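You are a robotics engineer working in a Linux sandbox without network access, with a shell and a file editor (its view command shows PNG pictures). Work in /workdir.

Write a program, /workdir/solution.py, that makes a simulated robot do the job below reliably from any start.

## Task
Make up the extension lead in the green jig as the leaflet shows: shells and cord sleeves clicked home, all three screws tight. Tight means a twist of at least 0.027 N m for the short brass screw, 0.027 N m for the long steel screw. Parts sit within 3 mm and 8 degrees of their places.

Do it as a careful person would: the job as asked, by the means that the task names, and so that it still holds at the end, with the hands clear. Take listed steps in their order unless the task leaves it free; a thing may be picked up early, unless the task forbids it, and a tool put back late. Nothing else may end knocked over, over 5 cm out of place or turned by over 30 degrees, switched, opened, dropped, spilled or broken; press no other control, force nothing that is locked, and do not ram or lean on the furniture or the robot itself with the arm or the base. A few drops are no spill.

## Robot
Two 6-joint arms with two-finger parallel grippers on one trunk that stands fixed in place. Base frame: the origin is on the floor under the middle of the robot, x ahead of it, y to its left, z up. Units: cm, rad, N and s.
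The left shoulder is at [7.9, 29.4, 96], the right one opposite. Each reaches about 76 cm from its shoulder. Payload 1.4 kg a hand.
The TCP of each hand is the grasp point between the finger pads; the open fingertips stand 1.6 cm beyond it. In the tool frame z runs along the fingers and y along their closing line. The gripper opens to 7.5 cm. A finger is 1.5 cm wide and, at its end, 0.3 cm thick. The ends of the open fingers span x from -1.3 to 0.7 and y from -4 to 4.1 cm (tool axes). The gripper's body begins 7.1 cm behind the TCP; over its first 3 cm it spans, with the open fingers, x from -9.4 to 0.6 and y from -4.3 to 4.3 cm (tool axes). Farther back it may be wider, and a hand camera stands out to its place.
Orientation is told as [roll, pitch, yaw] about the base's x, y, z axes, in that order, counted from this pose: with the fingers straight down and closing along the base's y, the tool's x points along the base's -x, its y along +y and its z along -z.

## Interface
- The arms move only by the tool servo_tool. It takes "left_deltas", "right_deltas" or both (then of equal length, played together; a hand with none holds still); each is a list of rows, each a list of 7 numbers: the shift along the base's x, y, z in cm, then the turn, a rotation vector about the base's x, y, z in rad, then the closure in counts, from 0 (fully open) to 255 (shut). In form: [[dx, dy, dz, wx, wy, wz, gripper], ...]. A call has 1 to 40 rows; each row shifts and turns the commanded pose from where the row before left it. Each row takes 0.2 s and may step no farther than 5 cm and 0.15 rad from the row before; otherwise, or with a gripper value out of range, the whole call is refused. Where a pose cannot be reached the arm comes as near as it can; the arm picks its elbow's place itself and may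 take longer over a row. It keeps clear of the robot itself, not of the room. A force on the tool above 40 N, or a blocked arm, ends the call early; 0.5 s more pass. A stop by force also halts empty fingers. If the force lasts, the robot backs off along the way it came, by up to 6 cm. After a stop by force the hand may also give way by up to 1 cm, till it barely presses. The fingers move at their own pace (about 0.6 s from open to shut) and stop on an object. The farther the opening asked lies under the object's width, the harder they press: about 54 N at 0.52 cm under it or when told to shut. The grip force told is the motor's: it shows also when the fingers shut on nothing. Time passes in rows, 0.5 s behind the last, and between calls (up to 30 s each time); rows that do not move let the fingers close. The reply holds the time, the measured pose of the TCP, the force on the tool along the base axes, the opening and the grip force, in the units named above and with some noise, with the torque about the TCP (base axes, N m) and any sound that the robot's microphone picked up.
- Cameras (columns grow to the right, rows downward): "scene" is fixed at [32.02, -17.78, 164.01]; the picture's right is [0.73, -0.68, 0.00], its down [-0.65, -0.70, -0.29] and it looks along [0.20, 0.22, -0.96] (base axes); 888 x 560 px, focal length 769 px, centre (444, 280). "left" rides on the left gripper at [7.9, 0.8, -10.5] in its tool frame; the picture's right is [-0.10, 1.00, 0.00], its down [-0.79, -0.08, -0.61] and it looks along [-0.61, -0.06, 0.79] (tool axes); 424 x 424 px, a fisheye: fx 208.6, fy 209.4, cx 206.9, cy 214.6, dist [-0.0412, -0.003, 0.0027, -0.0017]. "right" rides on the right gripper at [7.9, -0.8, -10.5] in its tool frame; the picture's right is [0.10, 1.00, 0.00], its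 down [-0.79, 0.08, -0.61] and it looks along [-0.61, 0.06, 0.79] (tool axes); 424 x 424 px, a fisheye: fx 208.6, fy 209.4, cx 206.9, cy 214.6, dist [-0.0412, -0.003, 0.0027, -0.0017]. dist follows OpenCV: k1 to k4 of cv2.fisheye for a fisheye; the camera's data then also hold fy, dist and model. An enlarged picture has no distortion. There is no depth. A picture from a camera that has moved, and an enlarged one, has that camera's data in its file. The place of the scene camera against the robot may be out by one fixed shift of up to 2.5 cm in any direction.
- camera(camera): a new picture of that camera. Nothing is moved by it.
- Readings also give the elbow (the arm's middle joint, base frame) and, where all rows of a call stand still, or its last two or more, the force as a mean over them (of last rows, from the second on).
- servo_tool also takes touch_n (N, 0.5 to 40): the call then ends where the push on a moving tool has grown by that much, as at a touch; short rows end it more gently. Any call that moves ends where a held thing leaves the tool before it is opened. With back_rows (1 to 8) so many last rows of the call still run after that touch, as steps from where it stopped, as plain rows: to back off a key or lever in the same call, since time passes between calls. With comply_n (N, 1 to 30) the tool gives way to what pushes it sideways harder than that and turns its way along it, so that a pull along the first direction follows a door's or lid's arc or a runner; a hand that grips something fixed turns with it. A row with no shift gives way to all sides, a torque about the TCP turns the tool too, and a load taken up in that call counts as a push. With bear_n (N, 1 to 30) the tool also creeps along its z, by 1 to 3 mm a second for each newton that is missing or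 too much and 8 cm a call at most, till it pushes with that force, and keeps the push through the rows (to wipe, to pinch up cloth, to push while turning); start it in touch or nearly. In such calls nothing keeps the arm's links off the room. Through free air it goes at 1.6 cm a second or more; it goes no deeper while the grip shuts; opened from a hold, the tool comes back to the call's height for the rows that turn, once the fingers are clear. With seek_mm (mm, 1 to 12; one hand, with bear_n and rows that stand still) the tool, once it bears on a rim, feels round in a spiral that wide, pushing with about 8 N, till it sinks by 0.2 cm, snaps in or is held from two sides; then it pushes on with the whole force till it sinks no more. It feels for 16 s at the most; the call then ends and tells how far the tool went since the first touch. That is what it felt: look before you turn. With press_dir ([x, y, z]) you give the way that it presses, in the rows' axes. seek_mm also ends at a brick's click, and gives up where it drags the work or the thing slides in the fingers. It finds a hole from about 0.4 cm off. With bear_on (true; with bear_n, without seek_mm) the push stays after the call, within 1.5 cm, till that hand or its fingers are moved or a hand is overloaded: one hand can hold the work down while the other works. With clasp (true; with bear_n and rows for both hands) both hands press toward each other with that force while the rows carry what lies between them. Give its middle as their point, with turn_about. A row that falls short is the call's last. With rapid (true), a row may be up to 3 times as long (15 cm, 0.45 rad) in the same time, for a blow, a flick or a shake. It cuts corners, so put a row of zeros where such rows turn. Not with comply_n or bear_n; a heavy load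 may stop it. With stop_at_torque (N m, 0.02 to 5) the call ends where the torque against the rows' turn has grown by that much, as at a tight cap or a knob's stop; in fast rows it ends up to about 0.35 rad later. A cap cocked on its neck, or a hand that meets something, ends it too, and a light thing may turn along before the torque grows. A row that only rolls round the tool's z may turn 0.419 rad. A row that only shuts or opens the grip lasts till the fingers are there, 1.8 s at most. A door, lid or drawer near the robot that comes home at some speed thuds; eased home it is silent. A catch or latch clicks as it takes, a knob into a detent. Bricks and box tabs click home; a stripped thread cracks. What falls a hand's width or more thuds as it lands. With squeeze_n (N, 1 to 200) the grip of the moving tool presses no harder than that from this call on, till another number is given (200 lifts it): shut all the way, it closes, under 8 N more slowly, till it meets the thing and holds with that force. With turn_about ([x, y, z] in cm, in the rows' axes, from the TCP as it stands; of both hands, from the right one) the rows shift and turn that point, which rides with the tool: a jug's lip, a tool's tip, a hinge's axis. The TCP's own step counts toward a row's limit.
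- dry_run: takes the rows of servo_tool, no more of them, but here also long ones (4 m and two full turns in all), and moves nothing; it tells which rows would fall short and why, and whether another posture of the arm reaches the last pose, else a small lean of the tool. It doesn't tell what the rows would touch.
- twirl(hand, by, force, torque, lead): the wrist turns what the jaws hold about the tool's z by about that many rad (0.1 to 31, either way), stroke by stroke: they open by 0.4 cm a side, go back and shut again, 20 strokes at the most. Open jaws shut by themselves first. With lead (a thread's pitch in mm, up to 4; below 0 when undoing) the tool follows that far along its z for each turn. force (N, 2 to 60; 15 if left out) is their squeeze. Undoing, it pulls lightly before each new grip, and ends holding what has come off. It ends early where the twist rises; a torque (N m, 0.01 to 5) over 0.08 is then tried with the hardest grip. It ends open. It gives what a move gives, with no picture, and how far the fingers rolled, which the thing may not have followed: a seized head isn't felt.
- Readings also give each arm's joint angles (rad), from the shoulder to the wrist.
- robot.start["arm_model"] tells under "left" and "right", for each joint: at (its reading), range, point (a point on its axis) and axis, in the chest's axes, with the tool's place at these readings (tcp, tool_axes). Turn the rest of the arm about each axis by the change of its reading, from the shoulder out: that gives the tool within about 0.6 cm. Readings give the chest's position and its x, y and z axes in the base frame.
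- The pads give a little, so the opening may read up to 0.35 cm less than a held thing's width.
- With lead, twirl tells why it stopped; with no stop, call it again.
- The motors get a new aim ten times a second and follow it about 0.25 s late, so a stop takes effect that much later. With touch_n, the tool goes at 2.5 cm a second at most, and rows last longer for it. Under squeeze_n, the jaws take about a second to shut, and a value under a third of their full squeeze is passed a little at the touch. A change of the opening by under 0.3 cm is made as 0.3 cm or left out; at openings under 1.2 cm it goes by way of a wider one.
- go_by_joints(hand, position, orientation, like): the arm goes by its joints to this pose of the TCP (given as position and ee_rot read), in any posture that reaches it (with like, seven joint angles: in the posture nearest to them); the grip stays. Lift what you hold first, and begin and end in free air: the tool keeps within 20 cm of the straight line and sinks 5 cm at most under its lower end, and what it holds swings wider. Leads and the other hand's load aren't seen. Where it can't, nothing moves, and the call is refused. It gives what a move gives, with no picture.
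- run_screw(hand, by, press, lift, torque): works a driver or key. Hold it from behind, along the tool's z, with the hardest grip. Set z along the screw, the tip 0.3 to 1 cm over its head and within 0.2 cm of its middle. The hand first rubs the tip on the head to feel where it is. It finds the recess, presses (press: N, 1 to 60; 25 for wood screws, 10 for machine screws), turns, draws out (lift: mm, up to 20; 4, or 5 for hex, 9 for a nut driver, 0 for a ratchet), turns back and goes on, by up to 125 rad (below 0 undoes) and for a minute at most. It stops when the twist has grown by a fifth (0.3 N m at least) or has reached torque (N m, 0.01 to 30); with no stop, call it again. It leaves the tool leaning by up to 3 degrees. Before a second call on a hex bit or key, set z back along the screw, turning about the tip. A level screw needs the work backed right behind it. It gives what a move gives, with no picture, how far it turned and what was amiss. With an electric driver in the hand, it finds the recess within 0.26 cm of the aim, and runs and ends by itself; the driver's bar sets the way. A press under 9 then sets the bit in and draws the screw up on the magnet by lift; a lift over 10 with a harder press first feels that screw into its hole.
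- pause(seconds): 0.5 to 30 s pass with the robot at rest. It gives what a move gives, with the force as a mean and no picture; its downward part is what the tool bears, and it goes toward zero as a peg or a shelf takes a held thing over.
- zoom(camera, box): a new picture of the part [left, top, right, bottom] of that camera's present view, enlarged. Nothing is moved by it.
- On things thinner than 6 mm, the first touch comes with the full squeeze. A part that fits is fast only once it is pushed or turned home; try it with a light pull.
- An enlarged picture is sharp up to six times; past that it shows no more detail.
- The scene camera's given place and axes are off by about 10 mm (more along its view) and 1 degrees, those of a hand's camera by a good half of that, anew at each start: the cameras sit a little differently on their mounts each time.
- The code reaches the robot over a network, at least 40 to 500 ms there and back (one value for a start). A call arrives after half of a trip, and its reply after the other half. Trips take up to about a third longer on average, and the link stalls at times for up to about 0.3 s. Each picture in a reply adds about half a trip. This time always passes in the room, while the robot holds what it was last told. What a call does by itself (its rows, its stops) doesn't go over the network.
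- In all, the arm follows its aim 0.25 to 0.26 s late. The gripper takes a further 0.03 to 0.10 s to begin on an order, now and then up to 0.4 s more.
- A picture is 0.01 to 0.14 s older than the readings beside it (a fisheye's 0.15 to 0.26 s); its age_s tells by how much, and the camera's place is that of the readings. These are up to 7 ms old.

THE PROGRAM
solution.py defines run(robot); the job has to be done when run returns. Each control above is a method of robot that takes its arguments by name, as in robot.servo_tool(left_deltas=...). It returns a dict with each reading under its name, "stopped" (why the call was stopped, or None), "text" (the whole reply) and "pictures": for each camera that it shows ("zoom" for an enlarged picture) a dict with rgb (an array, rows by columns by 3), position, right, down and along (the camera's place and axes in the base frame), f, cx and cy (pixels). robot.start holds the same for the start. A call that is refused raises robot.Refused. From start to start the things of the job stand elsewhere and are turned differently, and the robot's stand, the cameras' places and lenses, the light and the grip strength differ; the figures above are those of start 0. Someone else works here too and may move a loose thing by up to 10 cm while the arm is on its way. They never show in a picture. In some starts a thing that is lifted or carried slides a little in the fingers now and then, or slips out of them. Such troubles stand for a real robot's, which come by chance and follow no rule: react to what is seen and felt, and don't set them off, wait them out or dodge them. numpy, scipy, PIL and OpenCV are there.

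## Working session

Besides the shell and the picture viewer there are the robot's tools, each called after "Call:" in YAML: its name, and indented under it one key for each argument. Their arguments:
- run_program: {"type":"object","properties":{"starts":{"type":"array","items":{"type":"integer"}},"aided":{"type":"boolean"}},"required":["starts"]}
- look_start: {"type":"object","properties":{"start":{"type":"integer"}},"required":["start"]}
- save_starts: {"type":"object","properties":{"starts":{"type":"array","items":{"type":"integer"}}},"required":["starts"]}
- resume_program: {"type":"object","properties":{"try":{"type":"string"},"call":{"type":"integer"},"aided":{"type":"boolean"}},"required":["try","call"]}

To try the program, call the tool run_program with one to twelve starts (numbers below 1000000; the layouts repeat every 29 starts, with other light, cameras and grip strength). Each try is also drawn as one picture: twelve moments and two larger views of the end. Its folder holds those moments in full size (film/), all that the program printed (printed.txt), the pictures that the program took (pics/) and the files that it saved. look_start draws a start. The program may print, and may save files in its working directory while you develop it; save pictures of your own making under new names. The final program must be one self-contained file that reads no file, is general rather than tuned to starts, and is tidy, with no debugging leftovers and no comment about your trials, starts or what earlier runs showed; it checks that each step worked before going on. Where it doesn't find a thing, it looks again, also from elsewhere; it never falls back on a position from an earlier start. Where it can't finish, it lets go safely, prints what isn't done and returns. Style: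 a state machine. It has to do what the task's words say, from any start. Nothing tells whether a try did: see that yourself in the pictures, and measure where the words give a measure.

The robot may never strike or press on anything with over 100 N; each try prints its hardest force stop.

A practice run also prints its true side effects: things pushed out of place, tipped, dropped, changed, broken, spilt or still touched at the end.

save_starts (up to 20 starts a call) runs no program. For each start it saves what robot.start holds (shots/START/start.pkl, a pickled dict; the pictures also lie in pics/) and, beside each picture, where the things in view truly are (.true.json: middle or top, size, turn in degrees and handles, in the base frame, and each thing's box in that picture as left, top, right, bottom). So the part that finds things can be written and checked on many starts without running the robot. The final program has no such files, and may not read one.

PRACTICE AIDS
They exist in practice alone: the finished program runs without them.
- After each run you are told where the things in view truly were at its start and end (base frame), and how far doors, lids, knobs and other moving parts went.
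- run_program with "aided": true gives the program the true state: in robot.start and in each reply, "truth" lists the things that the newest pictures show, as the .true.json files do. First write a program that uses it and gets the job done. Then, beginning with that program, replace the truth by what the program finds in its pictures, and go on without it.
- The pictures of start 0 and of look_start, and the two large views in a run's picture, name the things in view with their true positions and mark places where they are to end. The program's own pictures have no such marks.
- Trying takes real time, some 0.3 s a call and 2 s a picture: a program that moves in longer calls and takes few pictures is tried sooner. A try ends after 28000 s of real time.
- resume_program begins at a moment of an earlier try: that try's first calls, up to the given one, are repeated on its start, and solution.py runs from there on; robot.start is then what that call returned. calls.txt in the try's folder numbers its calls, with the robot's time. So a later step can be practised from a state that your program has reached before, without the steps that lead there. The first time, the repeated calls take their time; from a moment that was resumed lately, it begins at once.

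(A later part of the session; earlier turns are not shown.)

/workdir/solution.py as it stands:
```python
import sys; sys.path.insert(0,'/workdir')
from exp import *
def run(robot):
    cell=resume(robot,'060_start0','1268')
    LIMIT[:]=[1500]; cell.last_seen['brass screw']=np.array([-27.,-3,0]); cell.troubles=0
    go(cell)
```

```bash
cd /workdir; cat src/driving.py
```

```text
from detect import *

# ---------------------------------------------------------------- the screwdriver

SWING, PITCH, THREAD_TURNS, MOST_STROKES = 1.95, 0.05, 6, 26
BLADE_PRESS, FIRM_TWIST, JIG_DRAG = 4.0, 0.24, 5.0
EASY_ELBOW, EASY_LEAN, MOST_LEAN, MOST_DRAG = 0.8, 0.08, 0.125, 4.5


class Driving(Detecting):
    def driver_hold(self, P):
        """The left hand's Hold on the screwdriver if it stood at P, or None."""
        arm, things = self.arms["left"], [b for b in self.obstacles() if b.solid is not SOLIDS["screwdriver"]]

        def judge(item):
            cost, grip = item
            room = min(gap(arm.solids(T, 4.0), things, 1) for T in (P @ grip.T, backed(P @ grip.T, HOVER)))
            return room > 0.2 and (cost + 1 - room, Hold(arm, grip, P @ grip.T, 0.1, 4.0, cost))

        options = []
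        for S in spins(120):
            grip = Grip(S @ FETCHING_GRIP.T, FETCHING_GRIP.width)
            poses = [P @ grip.T, raised(P @ grip.T, 6), backed(P @ grip.T, HOVER)]
            cost = strain(arm, *poses) - 3 * min(slack(arm.joints_for(T)) for T in poses)
            options.append((cost, (cost, grip)))
        return cheapest(options, judge)[1]

    def own_grip(self, arm):
        """Turn the held screwdriver's axes about its shaft, so that the hand has the grip meant for it."""
        driver, arm.meant_grip = arm.held, FETCHING_GRIP if arm.side == "left" else WORKING_GRIP
        S = min(spins(120), key=lambda S: np.abs(driver.T @ S @ arm.meant_grip.T - np.eye(4)).sum())
        driver.T, driver.cov = driver.T @ S, adjoint(inv(S)) @ driver.cov @ adjoint(inv(S)).T

    def pass_driver(self, giver):
        """Pass the screwdriver between the fetching hand and the working hand."""
        self.own_grip(giver)
        take = WORKING_GRIP if giver.side == "left" else FETCHING_GRIP
        grips = [Grip(pose(rz(np.pi + turn)) @ take.T, take.width) for turn in (0, 0.2, -0.2)]
        meetings = [self.meeting(giver.held, giver, giver.present_grip(), grip, 0.2) for grip in grips]
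        if not any(meetings):
            raise Stuck("the screwdriver cannot be passed as it is held")
        self.hand_over(giver, min(filter(None, meetings), key=lambda meeting: meeting.cost), 200 if take is WORKING_GRIP else 25)

    def stow_driver(self):
        """Stand the screwdriver, which the left hand holds, in its holder."""
        arm, home = self.arms["left"], HOMES["screwdriver"]
        hold = self.driver_hold(home)
        if hold is None:
            raise Stuck("the screwdriver's holder is out of reach")
        self.own_grip(arm)
        self.put(hold, self.board, home @ hold.grip.T @ inv(FETCHING_GRIP.T), DRIVER_STAND[2] + 0.05)

    def toward_shoulder(self, point):
        return unit((apply(self.arms["right"].base, (6, -30, 0)) - point) * (1, 1, 0))

    def drag_jig(self, place):
        """Take the jig by two of its pins and slide it over the board to a place."""
        def judge(pair):
            hold = self.hold(pair[0], self.jig, self.jig.world, pair[1], (0, 0.1, 0.2))
            return hold and (pair[1].cost + hold.cost + strain(pair[0], shift(*way) @ hold.T), hold)

        way = (place - self.jig.T[:3, 3]) * (1, 1, 0)
        pairs = product(self.arms.values(), GRIPS["jig"])
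        hold = cheapest([(grip.cost + reach(arm, self.jig.world, grip), (arm, grip)) for arm, grip in pairs], judge)[1]
        if hold is None:
            raise Stuck("the fingers cannot get at the jig")
        arm, (eyes, _) = hold.arm, self.grasp(self.jig, hold, 200)
        start, led = arm.T, arm.give(JIG_DRAG * unit(way), (0, 0, TIP_Z))
        arm.lead(led, 5)
        for share in np.linspace(0, 1, int(np.linalg.norm(way)) + 2)[1:]:
            arm.settle(shift(*share * way) @ start, within=(0.25, 0.25, 0.5), angle=0.05, tries=2)
        arm.lead(-led, 5)
        self.jig.T = shift(*(arm.T - start)[:2, 3], 0) @ self.jig.T
        self.jog_jig(0.3)
        arm.grip(hold.opening + 0.6)
        arm.rise(HOVER + 1)
        self.sight(eyes, self.jig, search=True)

    def drag_needed(self, screws):
        """The shift of the jig that brings the screws within easy reach of the working arm; None if they are in reach."""
        points = [screw.world[:3, 3] for screw in screws]
        if all(self.lean_for(point) <= MOST_LEAN for point in points):
            return None
        ways = np.outer(np.arange(0.5, MOST_DRAG + 0.1, 0.25), self.toward_shoulder(self.jig.middle))
        return next((way for way in ways if all(self.lean_for(point + way) <= EASY_LEAN for point in points)), ways[-1])

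    def over_screw(self, point, lean):
        """The working hand's posture with the blade at the point, leaning toward the shoulder; or None."""
        arm = self.arms["right"]
        T = pose(rot(lean * np.cross(UP, self.toward_shoulder(point))), point) @ WORKING_GRIP.T
        q = arm.joints_for(T)
        return None if q is None else np.r_[q[:5], SWING]

    def lean_for(self, point):
        """The least lean at which the working arm is easy over the point; infinite if there is none."""
        for lean in np.arange(0, 0.3, 0.01):
            q = self.over_screw(point + UP, lean)
            if q is not None and q[2] > EASY_ELBOW:
                return lean
        return np.inf

    def land_blade(self, eyes, screw, axis):
        """Set the blade on the screw's head and bear on it; tells by how much the joints are led on."""
        arm = self.arms["right"]
        driver = arm.held

        def aim(height):
            return pose(rot(np.cross(arm.T[:3, 2], axis)), screw.world[:3, 3] + height * UP) @ pose(None, -driver.world[:3, 3]) @ arm.T

        arm.settle(aim(0.45), driver.T[:3, 3], within=(0.12, 0.12, 0.2), angle=0.025)
        self.sight(eyes, driver, 3.5, [screw.parent], screw.world[:3, 3] + UP)
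        arm.settle(aim(0.25), driver.T[:3, 3], within=(0.06, 0.06, 0.15), angle=0.025, tries=5)
        arm.lower(aim(-0.08), driver.T[:3, 3], 0.05, 0.2)
        led = arm.give(-BLADE_PRESS * UP, driver.T[:3, 3])
        arm.lead(led, 4, 1)
        return led

    def stands_firm(self):
        """Turn on in short steps; tells whether the screw withstands a firm twist of the blade."""
        arm = self.arms["right"]
        start, felt = arm.q[5], 0
        for _ in range(14):
            arm.roll(-0.014, rest=3)
            self.note("twist", arm.q[5] - start, arm.torque[2], np.degrees(inverse("right", arm.command)[5] - arm.q[5]))
            felt = felt + 1 if arm.torque[2] > FIRM_TWIST else 0
            if felt == 2 or arm.torque[2] > 1.5 * FIRM_TWIST or arm.q[5] < start - 0.12:
                break
        firm = arm.torque[2] > FIRM_TWIST
        arm.roll(0.035)
        return firm

    def tighten(self, screw):
        """Run the screw down stroke by stroke till it stands firm."""
        arm, point = self.arms["right"], screw.world[:3, 3]
        q = self.over_screw(point + 1.2 * UP, min(self.lean_for(point), MOST_LEAN + 0.03))
        if slack(q) < 0:
            raise Stuck("the %s is out of reach" % screw.kind)
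        self.go(arm, arm.pose_at(q))
        sweep = [arm.pose_at(np.r_[q[:5], roll]) for roll in np.linspace(-SWING, SWING, 9)]
        eyes = [arm] + [self.other(arm)] * self.post_spotter(arm, point, sweep[-1], sweep=sweep)
        self.sight(eyes, arm.held, 8, [screw.parent], point + 4 * UP, search=True)
        for _ in range(MOST_STROKES):
            led, firm = self.land_blade(eyes, screw, sweep[-1][:3, 2]), False
            off = arm.held.world[:3, 3] - screw.world[:3, 3]
            self.note("landed", off, arm.force)
            if np.linalg.norm(off[:2]) < 0.2:
                before = arm.q[5]
                stopped = arm.roll(-SWING - before, 0.14 if screw.turns < THREAD_TURNS - 1.5 else 0.07, stop_at_torque=0.1)
                turns = screw.turns + (before - arm.q[5]) / (2 * np.pi)
                screw.T, screw.turns = raised(screw.T, PITCH * (min(screw.turns, THREAD_TURNS) - min(turns, THREAD_TURNS))), turns
                self.note("stroke", turns, arm.q[5], arm.held.world[:3, 3] - screw.world[:3, 3], arm.force, arm.torque)
                if stopped:
                    arm.lead(led, 4, 1)
                    firm = self.stands_firm()
            arm.lead(-led, 3, 0)
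            arm.rise(0.8, arm.held.T[:3, 3])
            self.jog_jig(0.03)
            if firm and screw.turns > THREAD_TURNS - 1.5:
                return
            arm.roll(SWING - arm.q[5], stop_at_torque=0.1)
        raise Stuck("the %s does not come tight" % screw.kind)
```

```bash
cd /workdir; cat src/arm.py
```

```text
from hand import *

# ---------------------------------------------------------------- one arm

STIFFNESS = np.array([80.0, 80.0, 80.0, 11.0, 11.0, 11.0])
JOINT_OFFSET = np.radians([1.0, 1.0, 1.0, 2.0, 2.3, 3.0])
TOOL_OFFSET = np.array([0.15, 0.15, 0.15, 0.006, 0.006, 0.0])
JOINT_SLOP = np.radians([0.09, 0.07, 0.09, 0.14, 0.14, 0.18])
PARKED = np.array([0.0, 0.0, 1.9, 1.0, 0.0, 0.0])
FISHEYE_F, FISHEYE_K1 = 209.0, -0.043
UP = np.array([0, 0, 1.0])
HAND_BALLS = [(-TCP_OFFSET, 0, -13, 2.8), (-TCP_OFFSET, 0, -9, 4.0), (8.5, 0, -11.8, 1.2), (2.4, 0, -12, 1.2)]
FINGER_BALLS = [(0, 0, 0.6), (-3, 0.7, -2.1), (-9, 2, -6.3), (-4.4, 2, -6), (0, 2, -6)]


class Stuck(Exception):
    """A step could not be done as it was meant."""


class Lost(Stuck):
    """A part is not where it was thought to be."""


class Crowded(Stuck):
    """The robot held one arm back from the other."""


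class Grip:
    """The hand's pose on a part, the part's width there, and how awkward the grip is."""

    def __init__(self, T, width, cost=0.0):
        self.T, self.width, self.cost = T, width, cost


def between(A, B, t):
    return pose(rot(t * rotvec(B[:3, :3] @ A[:3, :3].T)) @ A[:3, :3], A[:3, 3] + t * (B[:3, 3] - A[:3, 3]))


def raised(T, z):
    return shift(0, 0, z) @ T


def apart(balls, others):
    """The room between two arms, apart from that between their fingers."""
    room = np.linalg.norm(balls[0][:, None] - others[0], axis=2) - balls[1][:, None] - others[1]
    room[-10:, -10:] = np.inf
    return room.min()


class Arm:
    """Keeps the command, the readings and a filter's estimate of where the hand truly is.

    The filter's state is the place of the arm's base on the board, that of the hand on the wrist,
    a fixed offset of each joint, and a slop of each joint that is forgotten as the arm moves.
    """

    def __init__(self, robot, side):
        self.robot, self.side = robot, side
        self.command = self.read = read_pose(side, robot.start)
        self.q = inverse(side, self.read)
        picture = robot.start["pictures"][side]
        self.told_mount = inv(self.read) @ camera_pose(picture)
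        self.lens = (picture["f"], np.array([picture["cx"], picture["cy"]]))
        self.base, self.tool, self.errors = np.eye(4), np.eye(4), np.zeros(12)
        self.P = np.diag(np.r_[np.zeros(6), TOOL_OFFSET, JOINT_OFFSET, JOINT_SLOP] ** 2)
        self.hand = Body(self.read, palm(side))
        self.camera = Body(self.told_mount, None, self.hand)
        self.housing = Body(np.eye(4), CAMERA_HOUSING, self.camera)
        self.fingers = [Body(np.eye(4), FINGERS[sign], self.hand) for sign in (1, -1)]
        self.opening, self.squeeze, self.held, self.wood = OPEN, None, None, None
        self.meant_grip, self.shut_width, self.clicks = None, 0.0, 0
        self.take(robot.start)

    @property
    def bodies(self):
        return [self.hand, self.housing] + self.fingers

    @property
    def T(self):
        return self.hand.T

    @property
    def emptied(self):
        return self.held is not None and self.opening == 0 and self.width < 0.6 * self.shut_width + 0.02

    def present_grip(self):
        return Grip(inv(self.held.T), self.meant_grip.width)

    def take_over(self, part, grip, off, spread):
        """Count the part as held, with a grip that the hand missed by a small motion; shutting takes out some of that."""
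        self.held, self.meant_grip, self.shut_width = part, grip, self.width
        part.parent, part.T = self.hand, inv(grip.T @ motion(off * (1, 0, 1, 0.5, 1, 0)))
        part.doubt(spread, self.T @ shift(0, 0, TIP_Z), anew=True)

    def solids(self, T, opening=None, loaded=False):
        """The hand's solids, and with it its load's, each with its pose if the hand is at T."""
        half = (self.width if opening is None else opening) / 2
        found = [(T @ shift(0, sign * half, 0), FINGERS[sign]) for sign in (1, -1)]
        found += [(T, self.hand.solid), (T @ self.camera.T, CAMERA_HOUSING)]
        return found + ([(T @ self.held.T, self.held.solid)] if loaded and self.held is not None else [])

    # ---- estimate

    def take(self, reply):
        self.width, self.grip_force = reply[self.side + "_grip_width"], reply[self.side + "_grip_force"]
        force = reply.get(self.side + "_mean force", reply[self.side + "_ft_force"])
        self.force = self.base[:3, :3] @ force
        self.torque = self.base[:3, :3] @ reply[self.side + "_torque"]
        for body, sign in zip(self.fingers, (1, -1)):
            body.T = shift(0, sign * self.width / 2, 0)
        self.moved_to(read_pose(self.side, reply))

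    def moved_to(self, read):
        q = inverse(self.side, read)
        q = self.q if q is None else q
        step = np.abs(q - self.q)
        kept = np.r_[np.ones(18), np.exp(-step.max() / 0.25 - 0.15 * np.minimum(step / 0.004, 1))]
        self.errors[6:] *= kept[18:]
        self.P = self.P * np.outer(kept, kept) + np.diag(np.r_[np.zeros(18), JOINT_SLOP ** 2 * (1 - kept[18:] ** 2)])
        self.read, self.q = read, q
        self.predict()

    def predict(self):
        q = self.q + self.errors[:6] + self.errors[6:]
        T = forward(self.side, q) @ self.tool
        joints = adjoint(pose(T[:3, :3].T)) @ jacobian(self.side, q, T[:3, 3])
        self.rates = np.hstack([adjoint(inv(T)), np.eye(6), joints, joints])
        self.hand.T = self.predicted = self.base @ T
        self.hand.cov = self.predicted_cov = self.rates @ self.P @ self.rates.T + 1e-9 * np.eye(6)

    def learn(self):
        """Take over into the filter what a fit has made of the hand's pose."""
        gain = self.P @ self.rates.T @ np.linalg.inv(self.predicted_cov)
        fitted = self.hand.T
        self.P = self.P - gain @ (self.predicted_cov - self.hand.cov) @ gain.T
        for _ in range(2):
            change = gain @ twist(inv(self.predicted) @ fitted)
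            self.base, self.tool = self.base @ motion(change[:6]), self.tool @ motion(change[6:12])
            self.errors = self.errors + change[12:]
            self.predict()

    def loosen(self):
        """Allow for more slop in the joints, in a posture unlike those that the filter has learnt from."""
        self.P[18:, 18:] += np.diag(4 * JOINT_SLOP) ** 2
        self.predict()

    def move_fingers(self, change):
        """The fingers lie by this change (tool axes) from where the camera was thought to have them."""
        self.tool, self.camera.T = self.tool @ change, inv(change) @ self.camera.T
        self.predict()

    def joints_for(self, T):
        """The joint readings at which the hand would be at T, or None."""
        q = inverse(self.side, inv(self.base) @ T @ inv(self.tool))
        return None if q is None else q - self.errors[:6] - self.errors[6:]

    def pose_at(self, q):
        return self.base @ forward(self.side, q + self.errors[:6] + self.errors[6:]) @ self.tool

    # ---- pictures

    def picture(self, point, radius):
        """An enlarged picture of a ball of that radius round the point."""
        p = apply(inv(self.camera.world), point)
        off = np.arctan2(np.hypot(p[0], p[1]), p[2])
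        f, centre = self.lens
        middle = centre + f * off * (1 + FISHEYE_K1 * off ** 2) * p[:2] / max(np.hypot(p[0], p[1]), 1e-6)
        half = int(np.clip(f * np.arctan(radius / np.linalg.norm(p)), 35, 150))
        u, v = (int(c) for c in np.clip(middle, 25 + half, 399 - half))
        picture = self.robot.zoom(camera=self.side, box=[u - half, v - half, u + half, v + half])["pictures"]["zoom"]
        self.moved_to(camera_pose(picture) @ inv(self.told_mount))
        lens = Body(np.eye(4), None, self.camera).doubt((0.01, 0.01, 0.005 * np.linalg.norm(p), 0.001, 0.001, 0.001))
        return Shot(picture, lens)

    def balls(self, q, opening=None):
        """Middles (robot's frame) and radii of balls round the arm; the last ten are round the fingers."""
        T, points, axes = chain(self.side, q)
        half = (self.width if opening is None else opening) / 2
        tool = np.array(HAND_BALLS + [(x, sign * (y + half), z, 1.0) for sign in (1, -1) for x, y, z in FINGER_BALLS])
        middles = [np.linspace(points[2], points[3], 7), points[4] + np.outer((0, 3.4, 6.8), axes[4]), apply(T, tool[:, :3])]
        return np.vstack(middles), np.r_[[4.6] * 6, 5.0, [3.9] * 3, tool[:, 3]]

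    # ---- motion

    def row(self, T):
        """The row that takes the command to T, as nearly as its rounded numbers can."""
        step = np.round(T[:3, 3] - self.command[:3, 3], 2)
        turn = np.round(rotvec(T[:3, :3] @ self.command[:3, :3].T), 3)
        self.command = pose(rot(turn) @ self.command[:3, :3], self.command[:3, 3] + step)
        return [float(v) for v in (*step, *turn, 255 * (1 - self.opening / OPEN))]

    def send(self, commands, **options):
        """Play commanded poses (base frame), one a row; None stands still. Tells why it was stopped, if it was."""
        if self.squeeze is not None:
            options["squeeze_n"], self.squeeze = self.squeeze, None
        for k in range(0, len(commands), 40):
            rows = [self.row(self.command if T is None else T) for T in commands[k:k + 40]]
            self.reply = self.robot.servo_tool(**{self.side + "_deltas": rows}, **options)
            self.take(self.reply)
            heard = " ".join(line for line in self.reply["text"].splitlines() if line.startswith("heard"))
            self.clicks += heard.count("snap") + heard.count("click") - heard.count("pop")
            crowded = "meet the other arm" in self.reply["text"]
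            if self.reply["stopped"] or crowded:
                self.command = self.read
            if self.emptied:
                raise Lost("the %s has slipped out" % self.held.kind)
            if crowded:
                raise Crowded("the arms are in each other's way")
            if self.reply["stopped"]:
                return self.reply["stopped"]
        return None

    def follow(self, postures, speed=1.0):
        """Go through joint postures, easing in and out."""
        lag = twist(inv(self.read) @ self.command)
        if np.linalg.norm(lag[:3]) > 1.6 or np.linalg.norm(lag[3:]) > 0.045:
            self.command = self.read
        start = inverse(self.side, self.command)
        knots = np.array([self.q if start is None else start] + list(postures))
        fine = np.vstack([np.linspace(a, b, 12, endpoint=False) for a, b in zip(knots[:-1], knots[1:])] + [knots[-1:]])
        poses = [forward(self.side, q) for q in fine]
        steps = [twist(inv(A) @ B) for A, B in zip(poses[:-1], poses[1:])]
        elbow = np.abs(np.diff(fine[:, 2])) / np.clip(0.2 * (fine[1:, 2] - FORE_BEND), 0.03, 0.16)
        cost = np.r_[0, np.cumsum([max(np.linalg.norm(s[:3]) / 2.6, np.linalg.norm(s[3:]) / 0.105, e, 1e-6) for s, e in zip(steps, elbow)])]
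        count = int(cost[-1] / speed) + 4
        pace = np.minimum(np.minimum(np.arange(count) + 1, count - np.arange(count)), 3)
        times = np.cumsum(pace) / pace.sum() * cost[-1]
        path = np.array([np.interp(times, cost, column) for column in fine.T]).T
        return self.send([forward(self.side, q) for q in path] + [None] * 2)

    def glide(self, change, step=0.25, rest=1, **options):
        """Move the command in a straight line by a change of pose told on the board."""
        end = inv(self.base) @ change @ self.base @ self.command
        s = twist(inv(self.command) @ end)
        count = int(max(np.linalg.norm(s[:3]) / step, np.linalg.norm(s[3:]) / min(0.1, step / 8))) + 1
        return self.send([between(self.command, end, (k + 1) / count) for k in range(count)] + [None] * rest, **options)

    def miss(self, T, point):
        """How far the hand's point (tool axes) and its turn are from where the pose T has them."""
        return apply(T, point) - apply(self.T, point), rotvec(T[:3, :3] @ self.T[:3, :3].T)

    def nudge(self, offset, turn=(0, 0, 0), point=(0, 0, TIP_Z), **options):
        pivot = apply(self.T, point)
        return self.glide(pose(rot(turn), pivot + offset) @ pose(None, -pivot), **options)

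    def settle(self, T, point=(0, 0, TIP_Z), within=(0.04, 0.04, 0.08), angle=0.012, tries=8):
        """Correct by the readings till the point is that near (board axes) to where T has it."""
        for k in range(tries + 1):
            offset, turn = self.miss(T, point)
            if (np.abs(offset) < within).all() and np.linalg.norm(turn) < angle:
                return True
            if k < tries:
                gain = 0.9 if np.linalg.norm(offset) > 0.25 else 0.65
                self.nudge(gain * offset, 0.7 * turn, point, step=0.3)
        return False

    def lower(self, T, point=(0, 0, TIP_Z), within=0.07, step=0.3):
        """Go down to T in short steps, keeping the point over its place; tells how far the command went on after a touch."""
        idle = 0.0
        for _ in range(24):
            offset, turn = self.miss(T, point)
            if offset[2] > -0.06 or idle > 1.3:
                break
            sink = min(0.03 - offset[2] + 0.5 * idle, step) * np.clip(2.2 - np.linalg.norm(offset[:2]) / within, 0.15, 1)
            self.nudge(np.r_[0.65 * offset[:2], -sink], 0.6 * turn, point, step=0.2)
            idle = max(0, idle + sink - 2 * max(self.miss(T, point)[0][2] - offset[2], 0))
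        return idle

    def set_on(self, T, point=(0, 0, TIP_Z), within=0.07):
        """Go down to T or to a touch, and take the load off the hand there."""
        idle = self.lower(T, point, within)
        if idle > 0.3:
            self.nudge(idle * UP, step=0.5)

    def rise(self, height, point=(0, 0, TIP_Z), way=UP):
        """Go straight up, or another way, till the readings show about that distance gained."""
        T = shift(*height * way) @ self.T
        for _ in range(5):
            offset, _ = self.miss(T, point)
            if offset @ way < 0.3:
                break
            self.nudge(0.6 * offset + (0.4 * offset @ way + 0.5) * way, point=point, step=0.4)

    def roll(self, angle, step=0.14, rest=1, **options):
        """Turn the last joint alone."""
        return self.lead(np.array([0, 0, 0, 0, 0, angle]), int(abs(angle) / step) + 1, rest, **options)

    def grip(self, opening, squeeze=None):
        self.opening, self.squeeze = float(np.clip(opening, 0, OPEN)), squeeze
        self.send([None] * 2)

    def give(self, force, point):
        """By how much each soft joint has to be led on for the hand's point to press with that force (board axes)."""
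        J = jacobian(self.side, self.q, apply(self.read, point))[:3]
        return J.T @ (self.base[:3, :3].T @ force) / 100 / STIFFNESS

    def lead(self, change, count=8, rest=1, **options):
        """Move the command evenly by a change of the joint angles."""
        start = inverse(self.side, self.command)
        start = self.q if start is None else start
        path = [forward(self.side, start + change * (k + 1) / count) for k in range(count)]
        return self.send(path + [None] * rest, **options)
```

```bash
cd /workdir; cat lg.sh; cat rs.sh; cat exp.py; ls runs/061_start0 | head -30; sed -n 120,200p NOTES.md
```

```text
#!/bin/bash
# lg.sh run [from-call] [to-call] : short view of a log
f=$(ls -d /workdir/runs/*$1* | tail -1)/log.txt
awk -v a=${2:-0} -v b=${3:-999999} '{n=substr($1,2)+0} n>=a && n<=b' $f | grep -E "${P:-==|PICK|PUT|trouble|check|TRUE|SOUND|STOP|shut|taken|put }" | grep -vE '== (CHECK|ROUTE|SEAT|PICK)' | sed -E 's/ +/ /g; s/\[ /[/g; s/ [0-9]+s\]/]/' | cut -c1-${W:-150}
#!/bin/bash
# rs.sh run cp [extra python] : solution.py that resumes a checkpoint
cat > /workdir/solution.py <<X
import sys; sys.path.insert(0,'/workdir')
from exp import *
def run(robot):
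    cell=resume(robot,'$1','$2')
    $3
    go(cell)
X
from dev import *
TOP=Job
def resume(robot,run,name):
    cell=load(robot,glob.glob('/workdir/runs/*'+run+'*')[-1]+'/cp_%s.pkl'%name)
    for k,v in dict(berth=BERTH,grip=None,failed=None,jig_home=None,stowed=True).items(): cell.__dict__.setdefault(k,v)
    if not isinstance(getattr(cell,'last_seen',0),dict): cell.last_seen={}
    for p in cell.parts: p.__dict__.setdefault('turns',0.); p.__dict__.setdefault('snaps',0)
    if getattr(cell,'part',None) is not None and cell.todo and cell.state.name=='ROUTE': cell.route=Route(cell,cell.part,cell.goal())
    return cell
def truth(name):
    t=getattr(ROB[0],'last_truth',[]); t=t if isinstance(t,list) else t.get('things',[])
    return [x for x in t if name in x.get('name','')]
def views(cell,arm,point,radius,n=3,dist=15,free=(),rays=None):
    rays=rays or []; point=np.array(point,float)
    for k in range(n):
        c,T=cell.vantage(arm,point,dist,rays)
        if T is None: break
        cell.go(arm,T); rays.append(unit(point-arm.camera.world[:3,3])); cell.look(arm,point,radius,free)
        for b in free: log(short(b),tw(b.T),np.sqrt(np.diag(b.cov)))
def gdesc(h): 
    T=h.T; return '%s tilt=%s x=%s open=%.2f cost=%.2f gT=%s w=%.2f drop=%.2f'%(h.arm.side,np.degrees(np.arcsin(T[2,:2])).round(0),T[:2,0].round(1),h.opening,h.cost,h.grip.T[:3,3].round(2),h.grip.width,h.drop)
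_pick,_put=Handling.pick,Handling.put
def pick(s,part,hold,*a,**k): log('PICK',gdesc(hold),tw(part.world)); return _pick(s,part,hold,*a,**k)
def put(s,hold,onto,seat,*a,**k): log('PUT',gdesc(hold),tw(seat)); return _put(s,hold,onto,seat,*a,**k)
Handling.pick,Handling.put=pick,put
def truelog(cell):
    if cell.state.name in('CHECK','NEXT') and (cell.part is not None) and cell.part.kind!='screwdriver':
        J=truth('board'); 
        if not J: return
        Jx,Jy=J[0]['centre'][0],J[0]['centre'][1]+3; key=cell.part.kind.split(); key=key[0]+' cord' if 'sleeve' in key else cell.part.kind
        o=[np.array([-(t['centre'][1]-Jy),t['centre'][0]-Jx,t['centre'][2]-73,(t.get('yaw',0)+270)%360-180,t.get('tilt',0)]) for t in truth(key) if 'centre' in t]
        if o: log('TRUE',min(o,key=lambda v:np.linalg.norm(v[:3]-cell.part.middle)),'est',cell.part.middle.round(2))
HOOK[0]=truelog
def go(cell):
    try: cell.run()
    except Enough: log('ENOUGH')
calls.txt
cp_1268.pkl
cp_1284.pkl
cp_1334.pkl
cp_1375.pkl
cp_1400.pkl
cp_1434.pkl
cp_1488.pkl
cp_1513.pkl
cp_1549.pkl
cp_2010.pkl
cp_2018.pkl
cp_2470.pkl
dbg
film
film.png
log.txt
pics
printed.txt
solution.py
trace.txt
```

```bash
cd /workdir; P='landed|stroke|twist|==|STOP' W=190 ./lg.sh 061 1549 2020 | head -60; cat dev.py | head -120
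```

```text
[1549] == TIGHTEN real 594 cpu 169
[1568] landed [0.001 -0.112 -0.124] [-0.818 -0.348 2.387]
[1569] stroke 0.619 -1.942 [0.125 -0.11 -0.129] [0.173 0.094 4.505] [-0.032 -0.17 0.006]
[1582] landed [-0.088 0.029 -0.121] [0.165 -0.227 5.397]
[1583] stroke 1.239 -1.951 [0.075 -0.302 -0.299] [0.963 -1.781 3.066] [-0.032 -0.18 0.006]
[1596] landed [-0.053 0.026 -0.139] [-0.729 0.191 5.101]
[1597] stroke 1.86 -1.945 [0.096 -0.324 -0.163] [0.869 -1.373 2.775] [-0.021 -0.159 -0.034]
[1609] landed [-0.013 -0.092 -0.132] [0.084 0.038 2.702]
[1610] stroke 2.48 -1.951 [0.108 -0.174 -0.163] [0.37 -0.404 4.394] [-0.052 -0.189 -0.035]
[1629] landed [-0.033 -0.092 -0.118] [-0.327 -0.962 2.877]
[1630] stroke 3.102 -1.945 [0.079 -0.154 -0.143] [1.047 -2.994 3.64 ] [-0.022 -0.189 -0.034]
[1651] landed [-0.099 -0.067 -0.116] [0.172 -0.201 4.398]
[1652] stroke 3.722 -1.95 [0.06 -0.297 -0.282] [0.955 -2.866 2.442] [0.019 -0.13 0.007]
[1664] landed [0.07 0.005 -0.099] [-0.321 1.078 5.624]
[1665] stroke 4.341 -1.943 [0.1 -0.159 -0.146] [0.956 -1.135 5.582] [-0.052 -0.239 -0.026]
[1680] landed [-0.017 -0.057 -0.129] [-0.716 0.523 3.808]
[1681] stroke 4.962 -1.953 [-0.017 -0.192 -0.158] [0.656 -2.089 3.659] [-0.022 -0.149 -0.023]
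[1699] landed [-0.033 -0.024 -0.148] [-0.033 -0.699 4.486]
[1701] stroke 5.582 -1.947 [0.126 -0.199 -0.178] [2.054 -1.727 4.675] [-0.012 -0.179 -0.054]
[1712] landed [-0.036 -0.06 -0.112] [0.257 -1.409 4.772]
[1714] stroke 6.202 -1.946 [0.098 0.081 -0.156] [-0.026 0.096 4.703] [0.007 -0.24 -0.015]
[1734] landed [-0.113 0.012 -0.091] [-1.302 2.883 5.957]
[1736] stroke 6.822 -1.945 [0.158 0.163 -0.175] [1.843 -2.535 5.156] [0.017 -0.3 -0.027]
[1750] landed [-0.061 -0.018 -0.099] [0.467 -0.893 3.984]
[1752] stroke 7.44 -1.944 [0.178 0.059 -0.143] [1.174 -0.395 3.699] [-0.032 -0.21 0.005]
[1769] landed [0.01 -0.135 -0.128] [0.276 -0.187 3.799]
[1771] stroke 8.06 -1.943 [0.246 0.101 -0.132] [-2.308 1.052 3.31 ] [-0.042 -0.169 -0.034]
[1782] landed [-0.023 -0.032 -0.08 ] [-0.528 -0.289 4.292]
[1784] stroke 8.678 -1.942 [0.129 0.008 -0.149] [0.676 -0.671 2.89 ] [-0.002 -0.18 -0.004]
[1802] landed [0.049 -0.183 -0.155] [2.529 -5.566 1.694]
[1804] stroke 9.295 -1.939 [0.092 -0.056 -0.136] [-0.021 -0.846 2.082] [-0.002 -0.16 -0.014]
[1818] landed [0.025 -0.175 -0.112] [-1.018 1.099 5.119]
[1820] stroke 9.914 -1.946 [0.098 0.003 -0.087] [-1.592 3.311 4.864] [-0.064 -0.34 0.012]
[1836] landed [0.073 -0.101 -0.115] [-0.415 1.586 5.433]
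[1838] stroke 10.532 -1.945 [0.028 -0.067 -0.145] [0.585 0.71 3.82 ] [-0.043 -0.22 0.015]
[1863] landed [-0.088 -0.005 -0.107] [-1.209 1.519 4.327]
[1865] stroke 11.15 -1.943 [-0.012 -0.019 -0.151] [0.781 0.308 3.812] [0.018 -0.2 -0.014]
[1888] landed [0.04 -0.054 -0.144] [-0.511 0.927 3.618]
[1890] stroke 11.769 -1.94 [-0.048 0.021 -0.19 ] [1.354 -2.293 3.559] [-0.062 -0.2 0.025]
[1907] landed [0.052 -0.107 -0.146] [1.076 -0.673 2.793]
[1909] stroke 12.386 -1.938 [-0.044 -0.104 -0.182] [1.645 -3.385 3.037] [-0.002 -0.201 0.036]
[1921] landed [-0.039 -0.133 -0.125] [0.576 0.583 5.118]
[1923] stroke 13.003 -1.938 [-0.082 -0.094 -0.208] [2.735 -4.006 3.431] [0.018 -0.191 0.026]
[1935] landed [0.005 0.017 -0.114] [-1.51 1.423 4.322]
[1937] stroke 13.621 -1.938 [-0.096 -0.048 -0.187] [0.186 1.776 5.641] [-0.003 -0.27 0.014]
[1956] landed [0.062 -0.046 -0.093] [-1.781 3.548 3.366]
[1958] stroke 14.238 -1.935 [-0.14 -0.075 -0.172] [0.876 -0.19 3.702] [-0.062 -0.189 -0.004]
[1973] landed [0.059 -0.044 -0.141] [0.283 0.61 4.016]
[1975] stroke 14.853 -1.933 [-0.155 -0.015 -0.158] [0.185 1.003 4.424] [-0.073 -0.23 0.015]
[1990] landed [0.027 -0.08 -0.146] [1.918 -3.959 6.328]
[1992] stroke 15.47 -1.931 [-0.706 0.367 -0.168] [0.054 -0.063 7.501] [-0.023 -0.31 0.003]
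[2005] landed [0.043 -0.146 -0.121] [-0.429 -1.345 2.269]
[2007] stroke 16.085 -1.936 [-0.17 -0.09 -0.162] [0.596 0.27 1.11 ] [-0.011 -0.079 -0.022]
[2010] == RECOVER real 1174 cpu 244
[2018] == FETCH real 1193 cpu 253
[2018] == TIGHTEN real 1193 cpu 253
"""development harness: logging, overlays, checkpoints"""
import os
os.environ['OMP_NUM_THREADS']='1'; os.environ['OPENBLAS_NUM_THREADS']='1'
import sys; sys.path.insert(0,'/workdir'); sys.path.insert(0,'/workdir/src')
from dbg import *
from job import *
cv2.setNumThreads(1)
class Enough(BaseException): pass
LIMIT=[1500]; HOOK=[None]; DUMP=[True]; LOG=None; N=[0]; ROB=[None]; T0=time.time()
def log(*a):
    global LOG
    if LOG is None: LOG=open('log.txt','w'); os.makedirs('dbg',exist_ok=True)
    print('[%d %.0fs]'%(ROB[0].calls if ROB[0] else 0,ROB[0].t if ROB[0] else 0),*[(np.round(x,3) if isinstance(x,(float,np.floating,np.ndarray)) else x) for x in a],file=LOG,flush=True)
class Proxy:
    def __init__(s,r,calls=0): s.r=r; s.start=r.start; s.calls=calls; s.t=0; s.Refused=r.Refused; s.truth={}; s.see(r.start); ROB[0]=s
    def see(s,r):
        s.t=r.get('time_s',s.t)
        if r.get('truth'): s.last_truth=r['truth']
    def __getattr__(s,k):
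        if k.startswith('__') or k in('r','last_truth'): raise AttributeError(k)
        def f(**a):
            r=getattr(s.r,k)(**a); s.calls+=1; s.see(r)
            if r.get('stopped'): log('STOPPED',r['stopped'])
            for l in r['text'].split('\n'):
                if 'sound' in l or 'heard' in l or 'click' in l or 'thud' in l or 'crack' in l: log('SOUND',l[:200])
            return r
        return f
def short(b): return getattr(b,'kind','f' if b.solid in FINGERS.values() else 'hand')
def note(self,what,*a):
    if len(a)>=2 and isinstance(a[1],Fit):
        arm,fit=a[:2]; N[0]+=1
        seen=list(dict.fromkeys(r[0] for r in fit.tally)); L=fit.lengths
        log(what,'#%d'%N[0],arm.side[0],'/'.join('%.2f'%fit.share(None,v[0]) for v in fit.views),'u2=%.0f'%(fit.u@fit.u),' '.join('%s:%.2f/%d(%.0f)'%(short(b).replace(' shell','').replace(' ','_'),fit.share(b),L(b)[1],fit.evidence(b)) for b in seen if b in fit.free[:2] or short(b) in ('jig','f')),'|',' '.join(short(b)[0]+':'+','.join('%.2f'%v if k<3 else '%.1f'%v for k,v in enumerate(tw(inv(s)@b.T))) for s,b in list(zip(fit.start,fit.free))[:3] if not any(b is v[0].camera for v in fit.views) and np.abs(tw(inv(s)@b.T)).max()>0 or what=='camera'),*a[2:])
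        if DUMP[0]:
            fr={}
            def frozen(b):
                if id(b) not in fr: fr[id(b)]=Body(b.world,b.solid); fr[id(b)].kind=short(b)
                return fr[id(b)]
            Pk(open('dbg/%04d.pkl'%N[0],'wb')).dump([(dict(rgb=sh.rgb,f=sh.f,cx=sh.c[0]+.5,cy=sh.c[1]+.5),sh.camera.world,[frozen(b) for b in seen_],[frozen(b) for b in scr if b.solid in SOLIDS.values() or b.solid in FINGERS.values()]) for sh,seen_,scr in fit.views])
        ims=[overlay(sh,seen,scr,label='#%d %s %.2f'%(N[0],what,fit.share())) for sh,seen,scr in fit.views]
        Image.fromarray(np.hstack(ims)).save('dbg/%04d.jpg'%N[0],quality=92)
    elif what=='state':
        log('==',a[0],self.todo[0].kind if self.todo else '','real %.0f cpu %.0f'%(time.time()-T0,time.process_time()))
        if a[0] in ('NEXT','PRESS','CHECK','FETCH','TIGHTEN','STOW','RECOVER','FIND','PICK','ROUTE'):
            r,h,self.route,self.how=self.route,self.how,None,None; save(self,'%d'%ROB[0].calls,False); self.route,self.how=r,h
        if HOOK[0]: HOOK[0](self)
        if time.time()-T0>LIMIT[0] or a[0] in LIMIT[1:] or a[0]=='NEXT' and self.wanted in LIMIT[1:]: raise Enough
    elif what=='closeups':
        N[0]+=1; log('closeups #%d'%N[0]); r,h,self.route,self.how=self.route,self.how,None,None; Pk(open('dbg/cu%04d.pkl'%N[0],'wb')).dump(((self,*a),0)); self.route,self.how=r,h
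    elif what!='travel': log(what,*a)
Cell.note=note
def snap(cell,point,half=74,name=''):
    """scene camera zoom near a board point, for my own eyes"""
    r=cell.robot; p=r.start['pictures'].get('scene') or getattr(cell,'scene',None) or r.camera(camera='scene')['pictures']['scene']; cell.scene=p
    d=apply(inv(cell.arms['right'].base),point)-p['position']; z=d@p['along']; u,v=p['f']*(d@p['right'])/z+p['cx'],p['f']*(d@p['down'])/z+p['cy']
    h=int(half*.63); u=int(np.clip(u,half,888-half)); v=int(np.clip(v,h,560-h)); N[0]+=1
    q=r.zoom(camera='scene',box=[u-half,v-h,u+half,v+h]); Image.fromarray(q['pictures']['zoom']['rgb']).save('dbg/%04d.jpg'%N[0],quality=92); log('snap #%d'%N[0],name); return q
def _getstate(s): d=dict(s.__dict__); d.pop('image'); return d
def _setstate(s,d): s.__dict__.update(d); s.image=cv2.GaussianBlur(s.rgb.astype(np.float32),(0,0),0.7)
Shot.__getstate__=_getstate; Shot.__setstate__=_setstate
class Pk(pickle.Pickler):
    def persistent_id(s,o):
        if isinstance(o,Proxy): return 'robot'
        if isinstance(o,Solid):
            for k,v in SOLIDS.items():
                if v is o: return 'S:'+k
            for k,v in FINGERS.items():
                if v is o: return 'F:%d'%k
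def save(obj,name,say=True):
    say and log('CHECKPOINT',name); Pk(open('cp_%s.pkl'%name,'wb')).dump((obj,ROB[0].calls))
def undump(fn):
    class U(pickle.Unpickler):
        def persistent_load(s,i): return SOLIDS[i[2:]] if i[0]=='S' else FINGERS[int(i[2:])]
    return [(Shot(p,Body(T)),seen,scr) for p,T,seen,scr in U(open(fn,'rb')).load()]
def load(robot,fn):
    px=Proxy(robot)
    class U(pickle.Unpickler):
        def persistent_load(s,i): return px if i=='robot' else SOLIDS[i[2:]] if i[0]=='S' else FINGERS[int(i[2:])]
    obj,px.calls=U(open(fn,'rb')).load(); return obj

TR=None
_send=Arm.send
def send(self,commands,**o):
    global TR
    if TR is None: TR=open('trace.txt','w')
    pt=(0,0,TIP_Z); c0,r0=apply(self.base@self.command,pt),apply(self.base@self.read,pt); q0=self.q; R0=self.read; C0=self.command
    try: res=_send(self,commands,**o)
    except Stuck as e: print(ROB[0].calls,self.side[0],'EXC',e,self.q.round(2),file=TR,flush=True); raise
    c1,r1=apply(self.base@self.command,pt),apply(self.base@self.read,pt); f=lambda v,n=2:' '.join('%*.*f'%(n+4,n,x) for x in v)
    qc=inverse(self.side,self.command); qc=self.q if qc is None else qc
    print('%d %s n%-2d cmd %s | got %s | lag %s | F %s | qlag %s | at %s w%.2f'%(ROB[0].calls,self.side[0],len(commands),f(c1-c0),f(r1-r0),f(c1-r1),f(self.force,1),f(np.degrees(qc-self.q)),f(apply(self.T,pt)),self.width),o or '',res or '',file=TR,flush=True)
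    return res
Arm.send=send
```

```bash
cd /workdir; sed -n 1,171p src/parts.py | grep -n -i -A12 -E "screw|driver" | head -110; grep -n -i -E "WORKING|FETCHING" src/grips.py
```

```text
27:BLOCK_SCREWS, PLUG_SCREW, RAIL_X, POLE_Y = (-1.9, 0.9), -0.46, -0.5, 0.95
28:DRIVER_STAND = np.array([-28.8, 6.3, 4.25])
29-TABLE_Z, TABLE_EDGE = -1.0, -12.7
30-
31-
32-def jig_pieces():
33-    def pin(x, y, top):
34-        return lathe([(JIG_TOP - 0.05, 0.197), (top - 0.31, 0.197), (top, 0.065)], x, y, 16)
35-    pieces = [rounded(-7.5, 7.5, -6.2, 6.2, 0.2, JIG_TOP, 0.11), box(-1.29, -0.95, 1.91, 4.49, 1.3, 1.9)]
36-    for s in (1, -1):
37-        pieces += [pin(x, BLOCK_Y + s * y, 2.8) for x, y in ((4.1, 2.1), (-4.1, 2.1), (5.05, 1.2), (-5.05, 1.2))]
38-        pieces += [pin(x, PLUG_Y + s * y, 2.6) for x, y in ((0.65, 1.65), (3.65, 1.2), (4.3, 0.75))]
39-    return pieces
40-
--
44:              lathe([(-0.05, 1.4), (DRIVER_STAND[2], 1.4)], *DRIVER_STAND[:2], 24),
45-              box(-13.4, -13.0, -0.7, 2.3, -0.05, 0.6), box(-10.2, -9.8, -0.7, 2.3, -0.05, 0.6),
46-              box(-13.4, -9.5, 6.1, 7.9, -0.05, 0.6), box(-24.35, -16.65, 5.8, 8.6, -0.05, 0.6)]
47-    pieces += [lathe([(-0.05, 0.7), (0.9, 0.7)], -28.8, y, 16) for y in (-1.0, -4.5, -8.0)]
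48-    for y in (-5.0, -8.5):
49-        for x in (-23.3, -17.7):
50-            pieces += [box(x - 0.4, x + 0.4, y - 0.59, y + 0.59, -0.05, 0.75)]
51-            pieces += [box(x - 0.4, x + 0.4, y + s * 0.29, y + s * 0.59, 0.7, 1.05) for s in (1, -1)]
52-    for y in (-4.5, -8.0):
53-        pieces += [box(-12.8, -12.4, y - 0.39, y + 0.39, -0.05, 1.05), box(-10.9, -10.1, y - 0.39, y + 0.39, -0.05, 0.75)]
54-    for y in (3.2, -2.6):
55-        pieces += [box(14.8, 16.6, y - 0.5, y + 0.5, -0.05, 0.6), box(13.75, 14.15, y - 0.25, y + 0.25, -0.05, 0.95)]
56-    return pieces
--
63:    pieces += [lathe([(0.15, 0.38), (0.89, 0.38)], x, 0, 16) for x in BLOCK_SCREWS]
64-    tab = ((0.28, 0.15), (0.43, 0.15), (0.43, 0.73), (0.4, 0.73), (0.28, 0.52))
65-    stop = ((3.75, 0.15), (3.93, 0.15), (3.93, 0.54), (3.88, 0.54), (3.75, 0.41))
66-    for s in (1, -1):
67-        pieces += mirrored(*[np.array([(x + d, POLE_Y + s * y, z) for d in (-0.3, 0.3) for y, z in tab]) for x in (-2.9, 1.9)])
68-        pieces += mirrored(np.array([(RAIL_X + s * x, POLE_Y + d, z) for d in (-0.25, 0.25) for x, z in stop]))
69:    return Solid(pieces, 0.1, [ring(x, 0, 0.89, 0.23, 12) for x in BLOCK_SCREWS])
70-
71-
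72-def block_upper():
73-    a, b, h, k = 4.8, 1.85, 1.13, 0.11
74-    body = np.vstack([box(-a, a, k - b, b - k, 0, h - k), box(k - a, a - k, -b, b, 0, h - k), box(k - a, a - k, k - b, b - k, 0, h)])
75:    holes = [ring(x, 0, h, 0.32, 16) for x in BLOCK_SCREWS]
76-    holes += [ring(RAIL_X + x, y, h, 0.246, 16) for x in (-2.8, 0, 2.8) for y in (POLE_Y, -POLE_Y)]
77-    return Solid([body], 0.1, holes)
78-
79-
80-PLUG_OUTLINE = ((-1.85, 1.43), (-1.68, 1.43), (-1.5, 1.37), (0.14, 1.37), (0.49, 1.28), (0.84, 0.98), (1.15, 0.86),
81-                (1.45, 0.86), (1.73, 0.96), (1.85, 0.96))
82-
83-
84-def plug_slab(height):
85-    return [prism([(x, s * y) for x, y in PLUG_OUTLINE[a:b] for s in (1, -1)], 0, height)
86-            for a, b in ((0, 3), (2, 6), (5, 7), (6, 8), (7, 10))]
87-
--
95:               box(1.67, 1.85, -0.88, 0.88, 0, 0.5), lathe([(0.05, 0.38), (h, 0.38)], PLUG_SCREW, 0, 16)]
96-    pieces += mirrored(box(-1.85, -1.66, 1.17, 1.38, 0, h), box(-1.75, -0.76, 0.56, 0.66, 0, h), box(-0.75, -0.67, 0.65, 1.3, 0, 0.48),
97-                       box(1.16, 1.52, 0.3, 0.8, 0, h), box(1.67, 1.85, 0.3, 0.88, 0, h))
98:    return Solid(pieces, 0.07, [ring(PLUG_SCREW, 0, h, 0.16, 12)])
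99-
100-
101-def sleeve(bends, end):
102-    lead = [(-1.05, 0.1)] + bends
103-    return Solid([rounded(0, 1.8, -0.44, 0.44, -0.45, 0.45, 0.04), box(-1.07, 0.1, -0.25, 0.25, -0.1, 0.14)]
104-                 + mirrored(*wire(lead, 0.1), *wire([bends[-1], (end, POLE_Y)], 0.06)), 0.07)
105-
106-
107-def prong():
108-    pin = lathe([(-1.35, 0.1), (-1.2, 0.2), (0.68, 0.2)], 0.15, 0, 16)[:, ::-1]
109-    foot = np.vstack([box(0.63, 1.35, -0.25, 0.25, -0.25, -0.02), box(0.7, 1.28, -0.18, 0.18, -0.35, -0.02)])
110-    return Solid([pin, box(0.63, 0.97, -0.24, 0.24, -0.05, 0.35), foot], 0.05)
--
119:def screw(length):
120-    """Its origin is the top of the head, and z points from the tip to the head."""
121-    return Solid([lathe([(-0.255, 0.272), (0, 0.272)], sides=16),
122-                  lathe([(-length, 0.04), (0.17 - length, 0.145), (-0.1, 0.145)], sides=12)], 0.04)
123-
124-
125:def driver():
126-    """Its origin is the middle of the blade's edge."""
127-    return Solid([lathe([(0.9, 0.19), (6.4, 0.19)], sides=12), lathe([(6.18, 0.8), (6.4, 1.02), (7.42, 0.82)], sides=24),
128-                  lathe([(7.42, 0.82), (8.27, 1.03), (13.0, 1.04), (13.4, 0.62)], sides=24)], 0.15,
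129-                 plain=[lathe([(0, 0.15), (1.0, 0.19)], sides=8)])
130-
131-
132-SOLIDS = {
133-    "jig": Solid(jig_pieces(), 0.12),
134-    "board": Solid(board_pieces(), 0.12, [ring(-28.8, y, 0.9, 0.19, 12) for y in (-1.0, -4.5, -8.0)]),
135-    "cream lower shell": block_lower(),
136-    "cream upper shell": block_upper(),
137-    "white lower shell": plug_lower(),
138:    "white upper shell": Solid(plug_slab(0.66), 0.07, [ring(PLUG_SCREW, 0, 0.68, 0.295, 16)]),
139-    "black sleeve": sleeve([(-1.24, 0.25), (-1.38, 0.86), (-1.53, POLE_Y), (-1.7, POLE_Y)], -2.11),
140-    "white sleeve": sleeve([(-1.36, 0.24), (-1.94, 0.82), (-2.29, POLE_Y), (-2.73, POLE_Y)], -3.13),
141-    "prong": prong(),
142-    "rail": rail(),
143:    "steel screw": screw(1.8),
144:    "brass screw": screw(1.4),
145:    "screwdriver": driver(),
146-}
147-SIDE, OVER = rx(np.pi / 2), rx(np.pi)
148-RESTS = {
149-    "prong": (ry(-0.16), SIDE, SIDE.T, OVER), "rail": (np.eye(3), SIDE, OVER), "cream upper shell": (np.eye(3), OVER),
150:    "steel screw": (ry(0.085 - np.pi / 2),), "brass screw": (ry(0.115 - np.pi / 2),),
151-}
152-
153-
154-def rests(kind):
155-    """The turns in which a part can lie on a level place."""
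156-    return RESTS.get(kind, (np.eye(3),))
86:FETCHING_GRIP = Grip(pose(SIDEWAYS, (0, 0, 7.4) - SIDEWAYS @ (-0.1, 0, 0.8)), 1.9)
87:WORKING_GRIP = Grip(pose(DOWN, (0, 0, 13.4) - DOWN @ (-TCP_OFFSET, 0, -5.4)), 1.66)
```

```bash
cd /workdir; ls runs | tail -25 | tr '\n' ' '; for r in 040 041 042; do echo "--- $r"; d=$(ls -d runs/${r}*); cat $d/solution.py | head -70; done
```

```text
039_start0 040_start0 041_start0 042_start0 043_start0 044_start0 045_start0 046_start12 046_start13 047_start0 047_start7 048_start0 049_start0 050_start0 051_start0 052_start0 053_start0 054_start0 055_start0 056_start0 057_start0 058_start0 059_start0 060_start0 061_start0 --- 040
import sys; sys.path.insert(0,'/workdir')
from exp import *
def run(robot):
    cell=resume(robot,'039_start0','driver1'); L,R=cell.arms['left'],cell.arms['right']
    s=cell.P['s1']; d=cell.P['screwdriver']; tip=d.T[:3,3]; p=s.world[:3,3].copy()
    def over(h): return shift(*(s.world[:3,3]+(0,0,h)-d.world[:3,3]))@R.T
    def upright(h):
        T=over(h); P=T@d.T; c=np.cross(P[:3,2],UP); return pose(rot(c),P[:3,3])@pose(None,-P[:3,3])@T
    R.roll(1.93-R.q[5])
    for k in range(3):
        R.settle(upright(.5),tip,within=(.1,.1,.15),angle=.02); cell.sight([R,L],d,3.5,also=[s],point=p+(0,0,1)); tip=d.T[:3,3]
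        R.settle(upright(.3),tip,within=(.05,.05,.12),angle=.02); log('lower',R.lower(upright(-.1),tip,.05,.2),d.world[:3,3]-s.world[:3,3],R.force)
        led=R.give(-4*UP,tip); R.lead(led,4,2); log('pressed',d.world[:3,3]-s.world[:3,3],R.force)
        keep(R.picture(p,1),'r'); keep(L.picture(p,1),'l')
        for j in range(4):
            R.roll(-.95,.12,3); log('roll',R.q[5],d.world[:3,3]-s.world[:3,3],R.force,R.torque)
            if k==0 or j==3: keep(R.picture(p,1),'r'); keep(L.picture(p,1),'l')
        R.lead(-led,3,0); R.glide(shift(0,0,.9)); R.roll(1.93-R.q[5])
        keep(R.picture(p,1),'r'); keep(L.picture(p,1),'l')
        if k==0: save(cell,'stroke1')
        break
--- 041
import sys; sys.path.insert(0,'/workdir')
from exp import *
def run(robot):
    cell=resume(robot,'040_start0','stroke1'); L,R=cell.arms['left'],cell.arms['right']; DUMP[0]=False
    s=cell.P['s1']; d=cell.P['screwdriver']; tip=d.T[:3,3]; p=s.world[:3,3].copy(); shell=s.parent; cell.parts.remove(s); top=0
    def upright(h):
        P=d.world; c=np.cross(P[:3,2],UP); return pose(rot(c),apply(shell.world,(.9,0,1.37+h)))@pose(None,-P[:3,3])@R.T
    def at(): return apply(inv(shell.world),d.world[:3,3])-(.9,0,1.37)
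    def tr():
        t=[x for x in R.reply.get('truth',[]) if 'steel screw' in str(x) ]; return str(t)[:300]
    for k in range(12):
        save(cell,'s%d'%k)
        R.settle(upright(top+.45),tip,within=(.1,.1,.15),angle=.02); cell.sight([R,L],d,3.5,also=[shell],point=p+(0,0,1)); tip=d.T[:3,3]
        R.settle(upright(top+.3),tip,within=(.05,.05,.12),angle=.02); log('lower',R.lower(upright(top-.1),tip,.05,.2),at())
        led=R.give(-4*UP,tip); R.lead(led,4,2); log('pressed',at(),R.force); top=at()[2]+.1
        out=[]; hard=0
        for j in range(10):
            R.roll(-.386,.1,2); qc=inverse('right',R.command); out.append((R.torque[2],np.degrees(qc[5]-R.q[5]),at()[2]))
            if abs(R.torque[2])>.15: hard+=1; keep(R.picture(p,1),'r')
            if hard>=1: break
        log('stroke',k,np.array(out).T.round(2),at())
        if hard: save(cell,'hard'); return
        keep(R.picture(p,1),'r'); keep(L.picture(p,1),'l'); log(tr())
        R.lead(-led,3,0); R.glide(shift(0,0,.9)); R.roll(1.93-R.q[5])
--- 042
import sys; sys.path.insert(0,'/workdir')
from exp import *
def run(robot):
    cell=resume(robot,'041_start0','s10'); L,R=cell.arms['left'],cell.arms['right']; DUMP[0]=False
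    s=cell.P['s1']; d=cell.P['screwdriver']; tip=d.T[:3,3]; p=s.world[:3,3].copy(); shell=s.parent; top=-.32
    def upright(h):
        P=d.world; c=np.cross(P[:3,2],UP); return pose(rot(c),apply(shell.world,(.9,0,1.37+h)))@pose(None,-P[:3,3])@R.T
    def at(): return apply(inv(shell.world),d.world[:3,3])-(.9,0,1.37)
    R.roll(1.21-R.q[5])
    R.settle(upright(top+.45),tip,within=(.1,.1,.15),angle=.02); cell.sight([R,L],d,3.5,also=[shell],point=p+(0,0,1)); tip=d.T[:3,3]
    R.settle(upright(top+.25),tip,within=(.05,.05,.12),angle=.02); log('lower',R.lower(upright(top-.15),tip,.05,.2),at())
    led=R.give(-4*UP,tip); R.lead(led,4,2); log('pressed',at(),R.force); keep(R.picture(p,1),'r')
    for j in range(32):
        R.roll(-.4 if j<4 else -.06,.1,3); qc=inverse('right',R.command); sh=R.picture(p,1)
        log(j,'%.0f'%np.degrees(R.q[5]),'%.2f %.2f'%(R.torque[2],np.degrees(qc[5]-R.q[5])),at().round(2),R.force.round(1),[(x.get('centre')[2],x.get('yaw')) for x in truth('steel screw')][:2],[x.get('yaw') for x in truth('flat screwd')])
        keep(sh,'r')
        if R.q[5]<-1.95: break
    log(truth('steel screw'))
```

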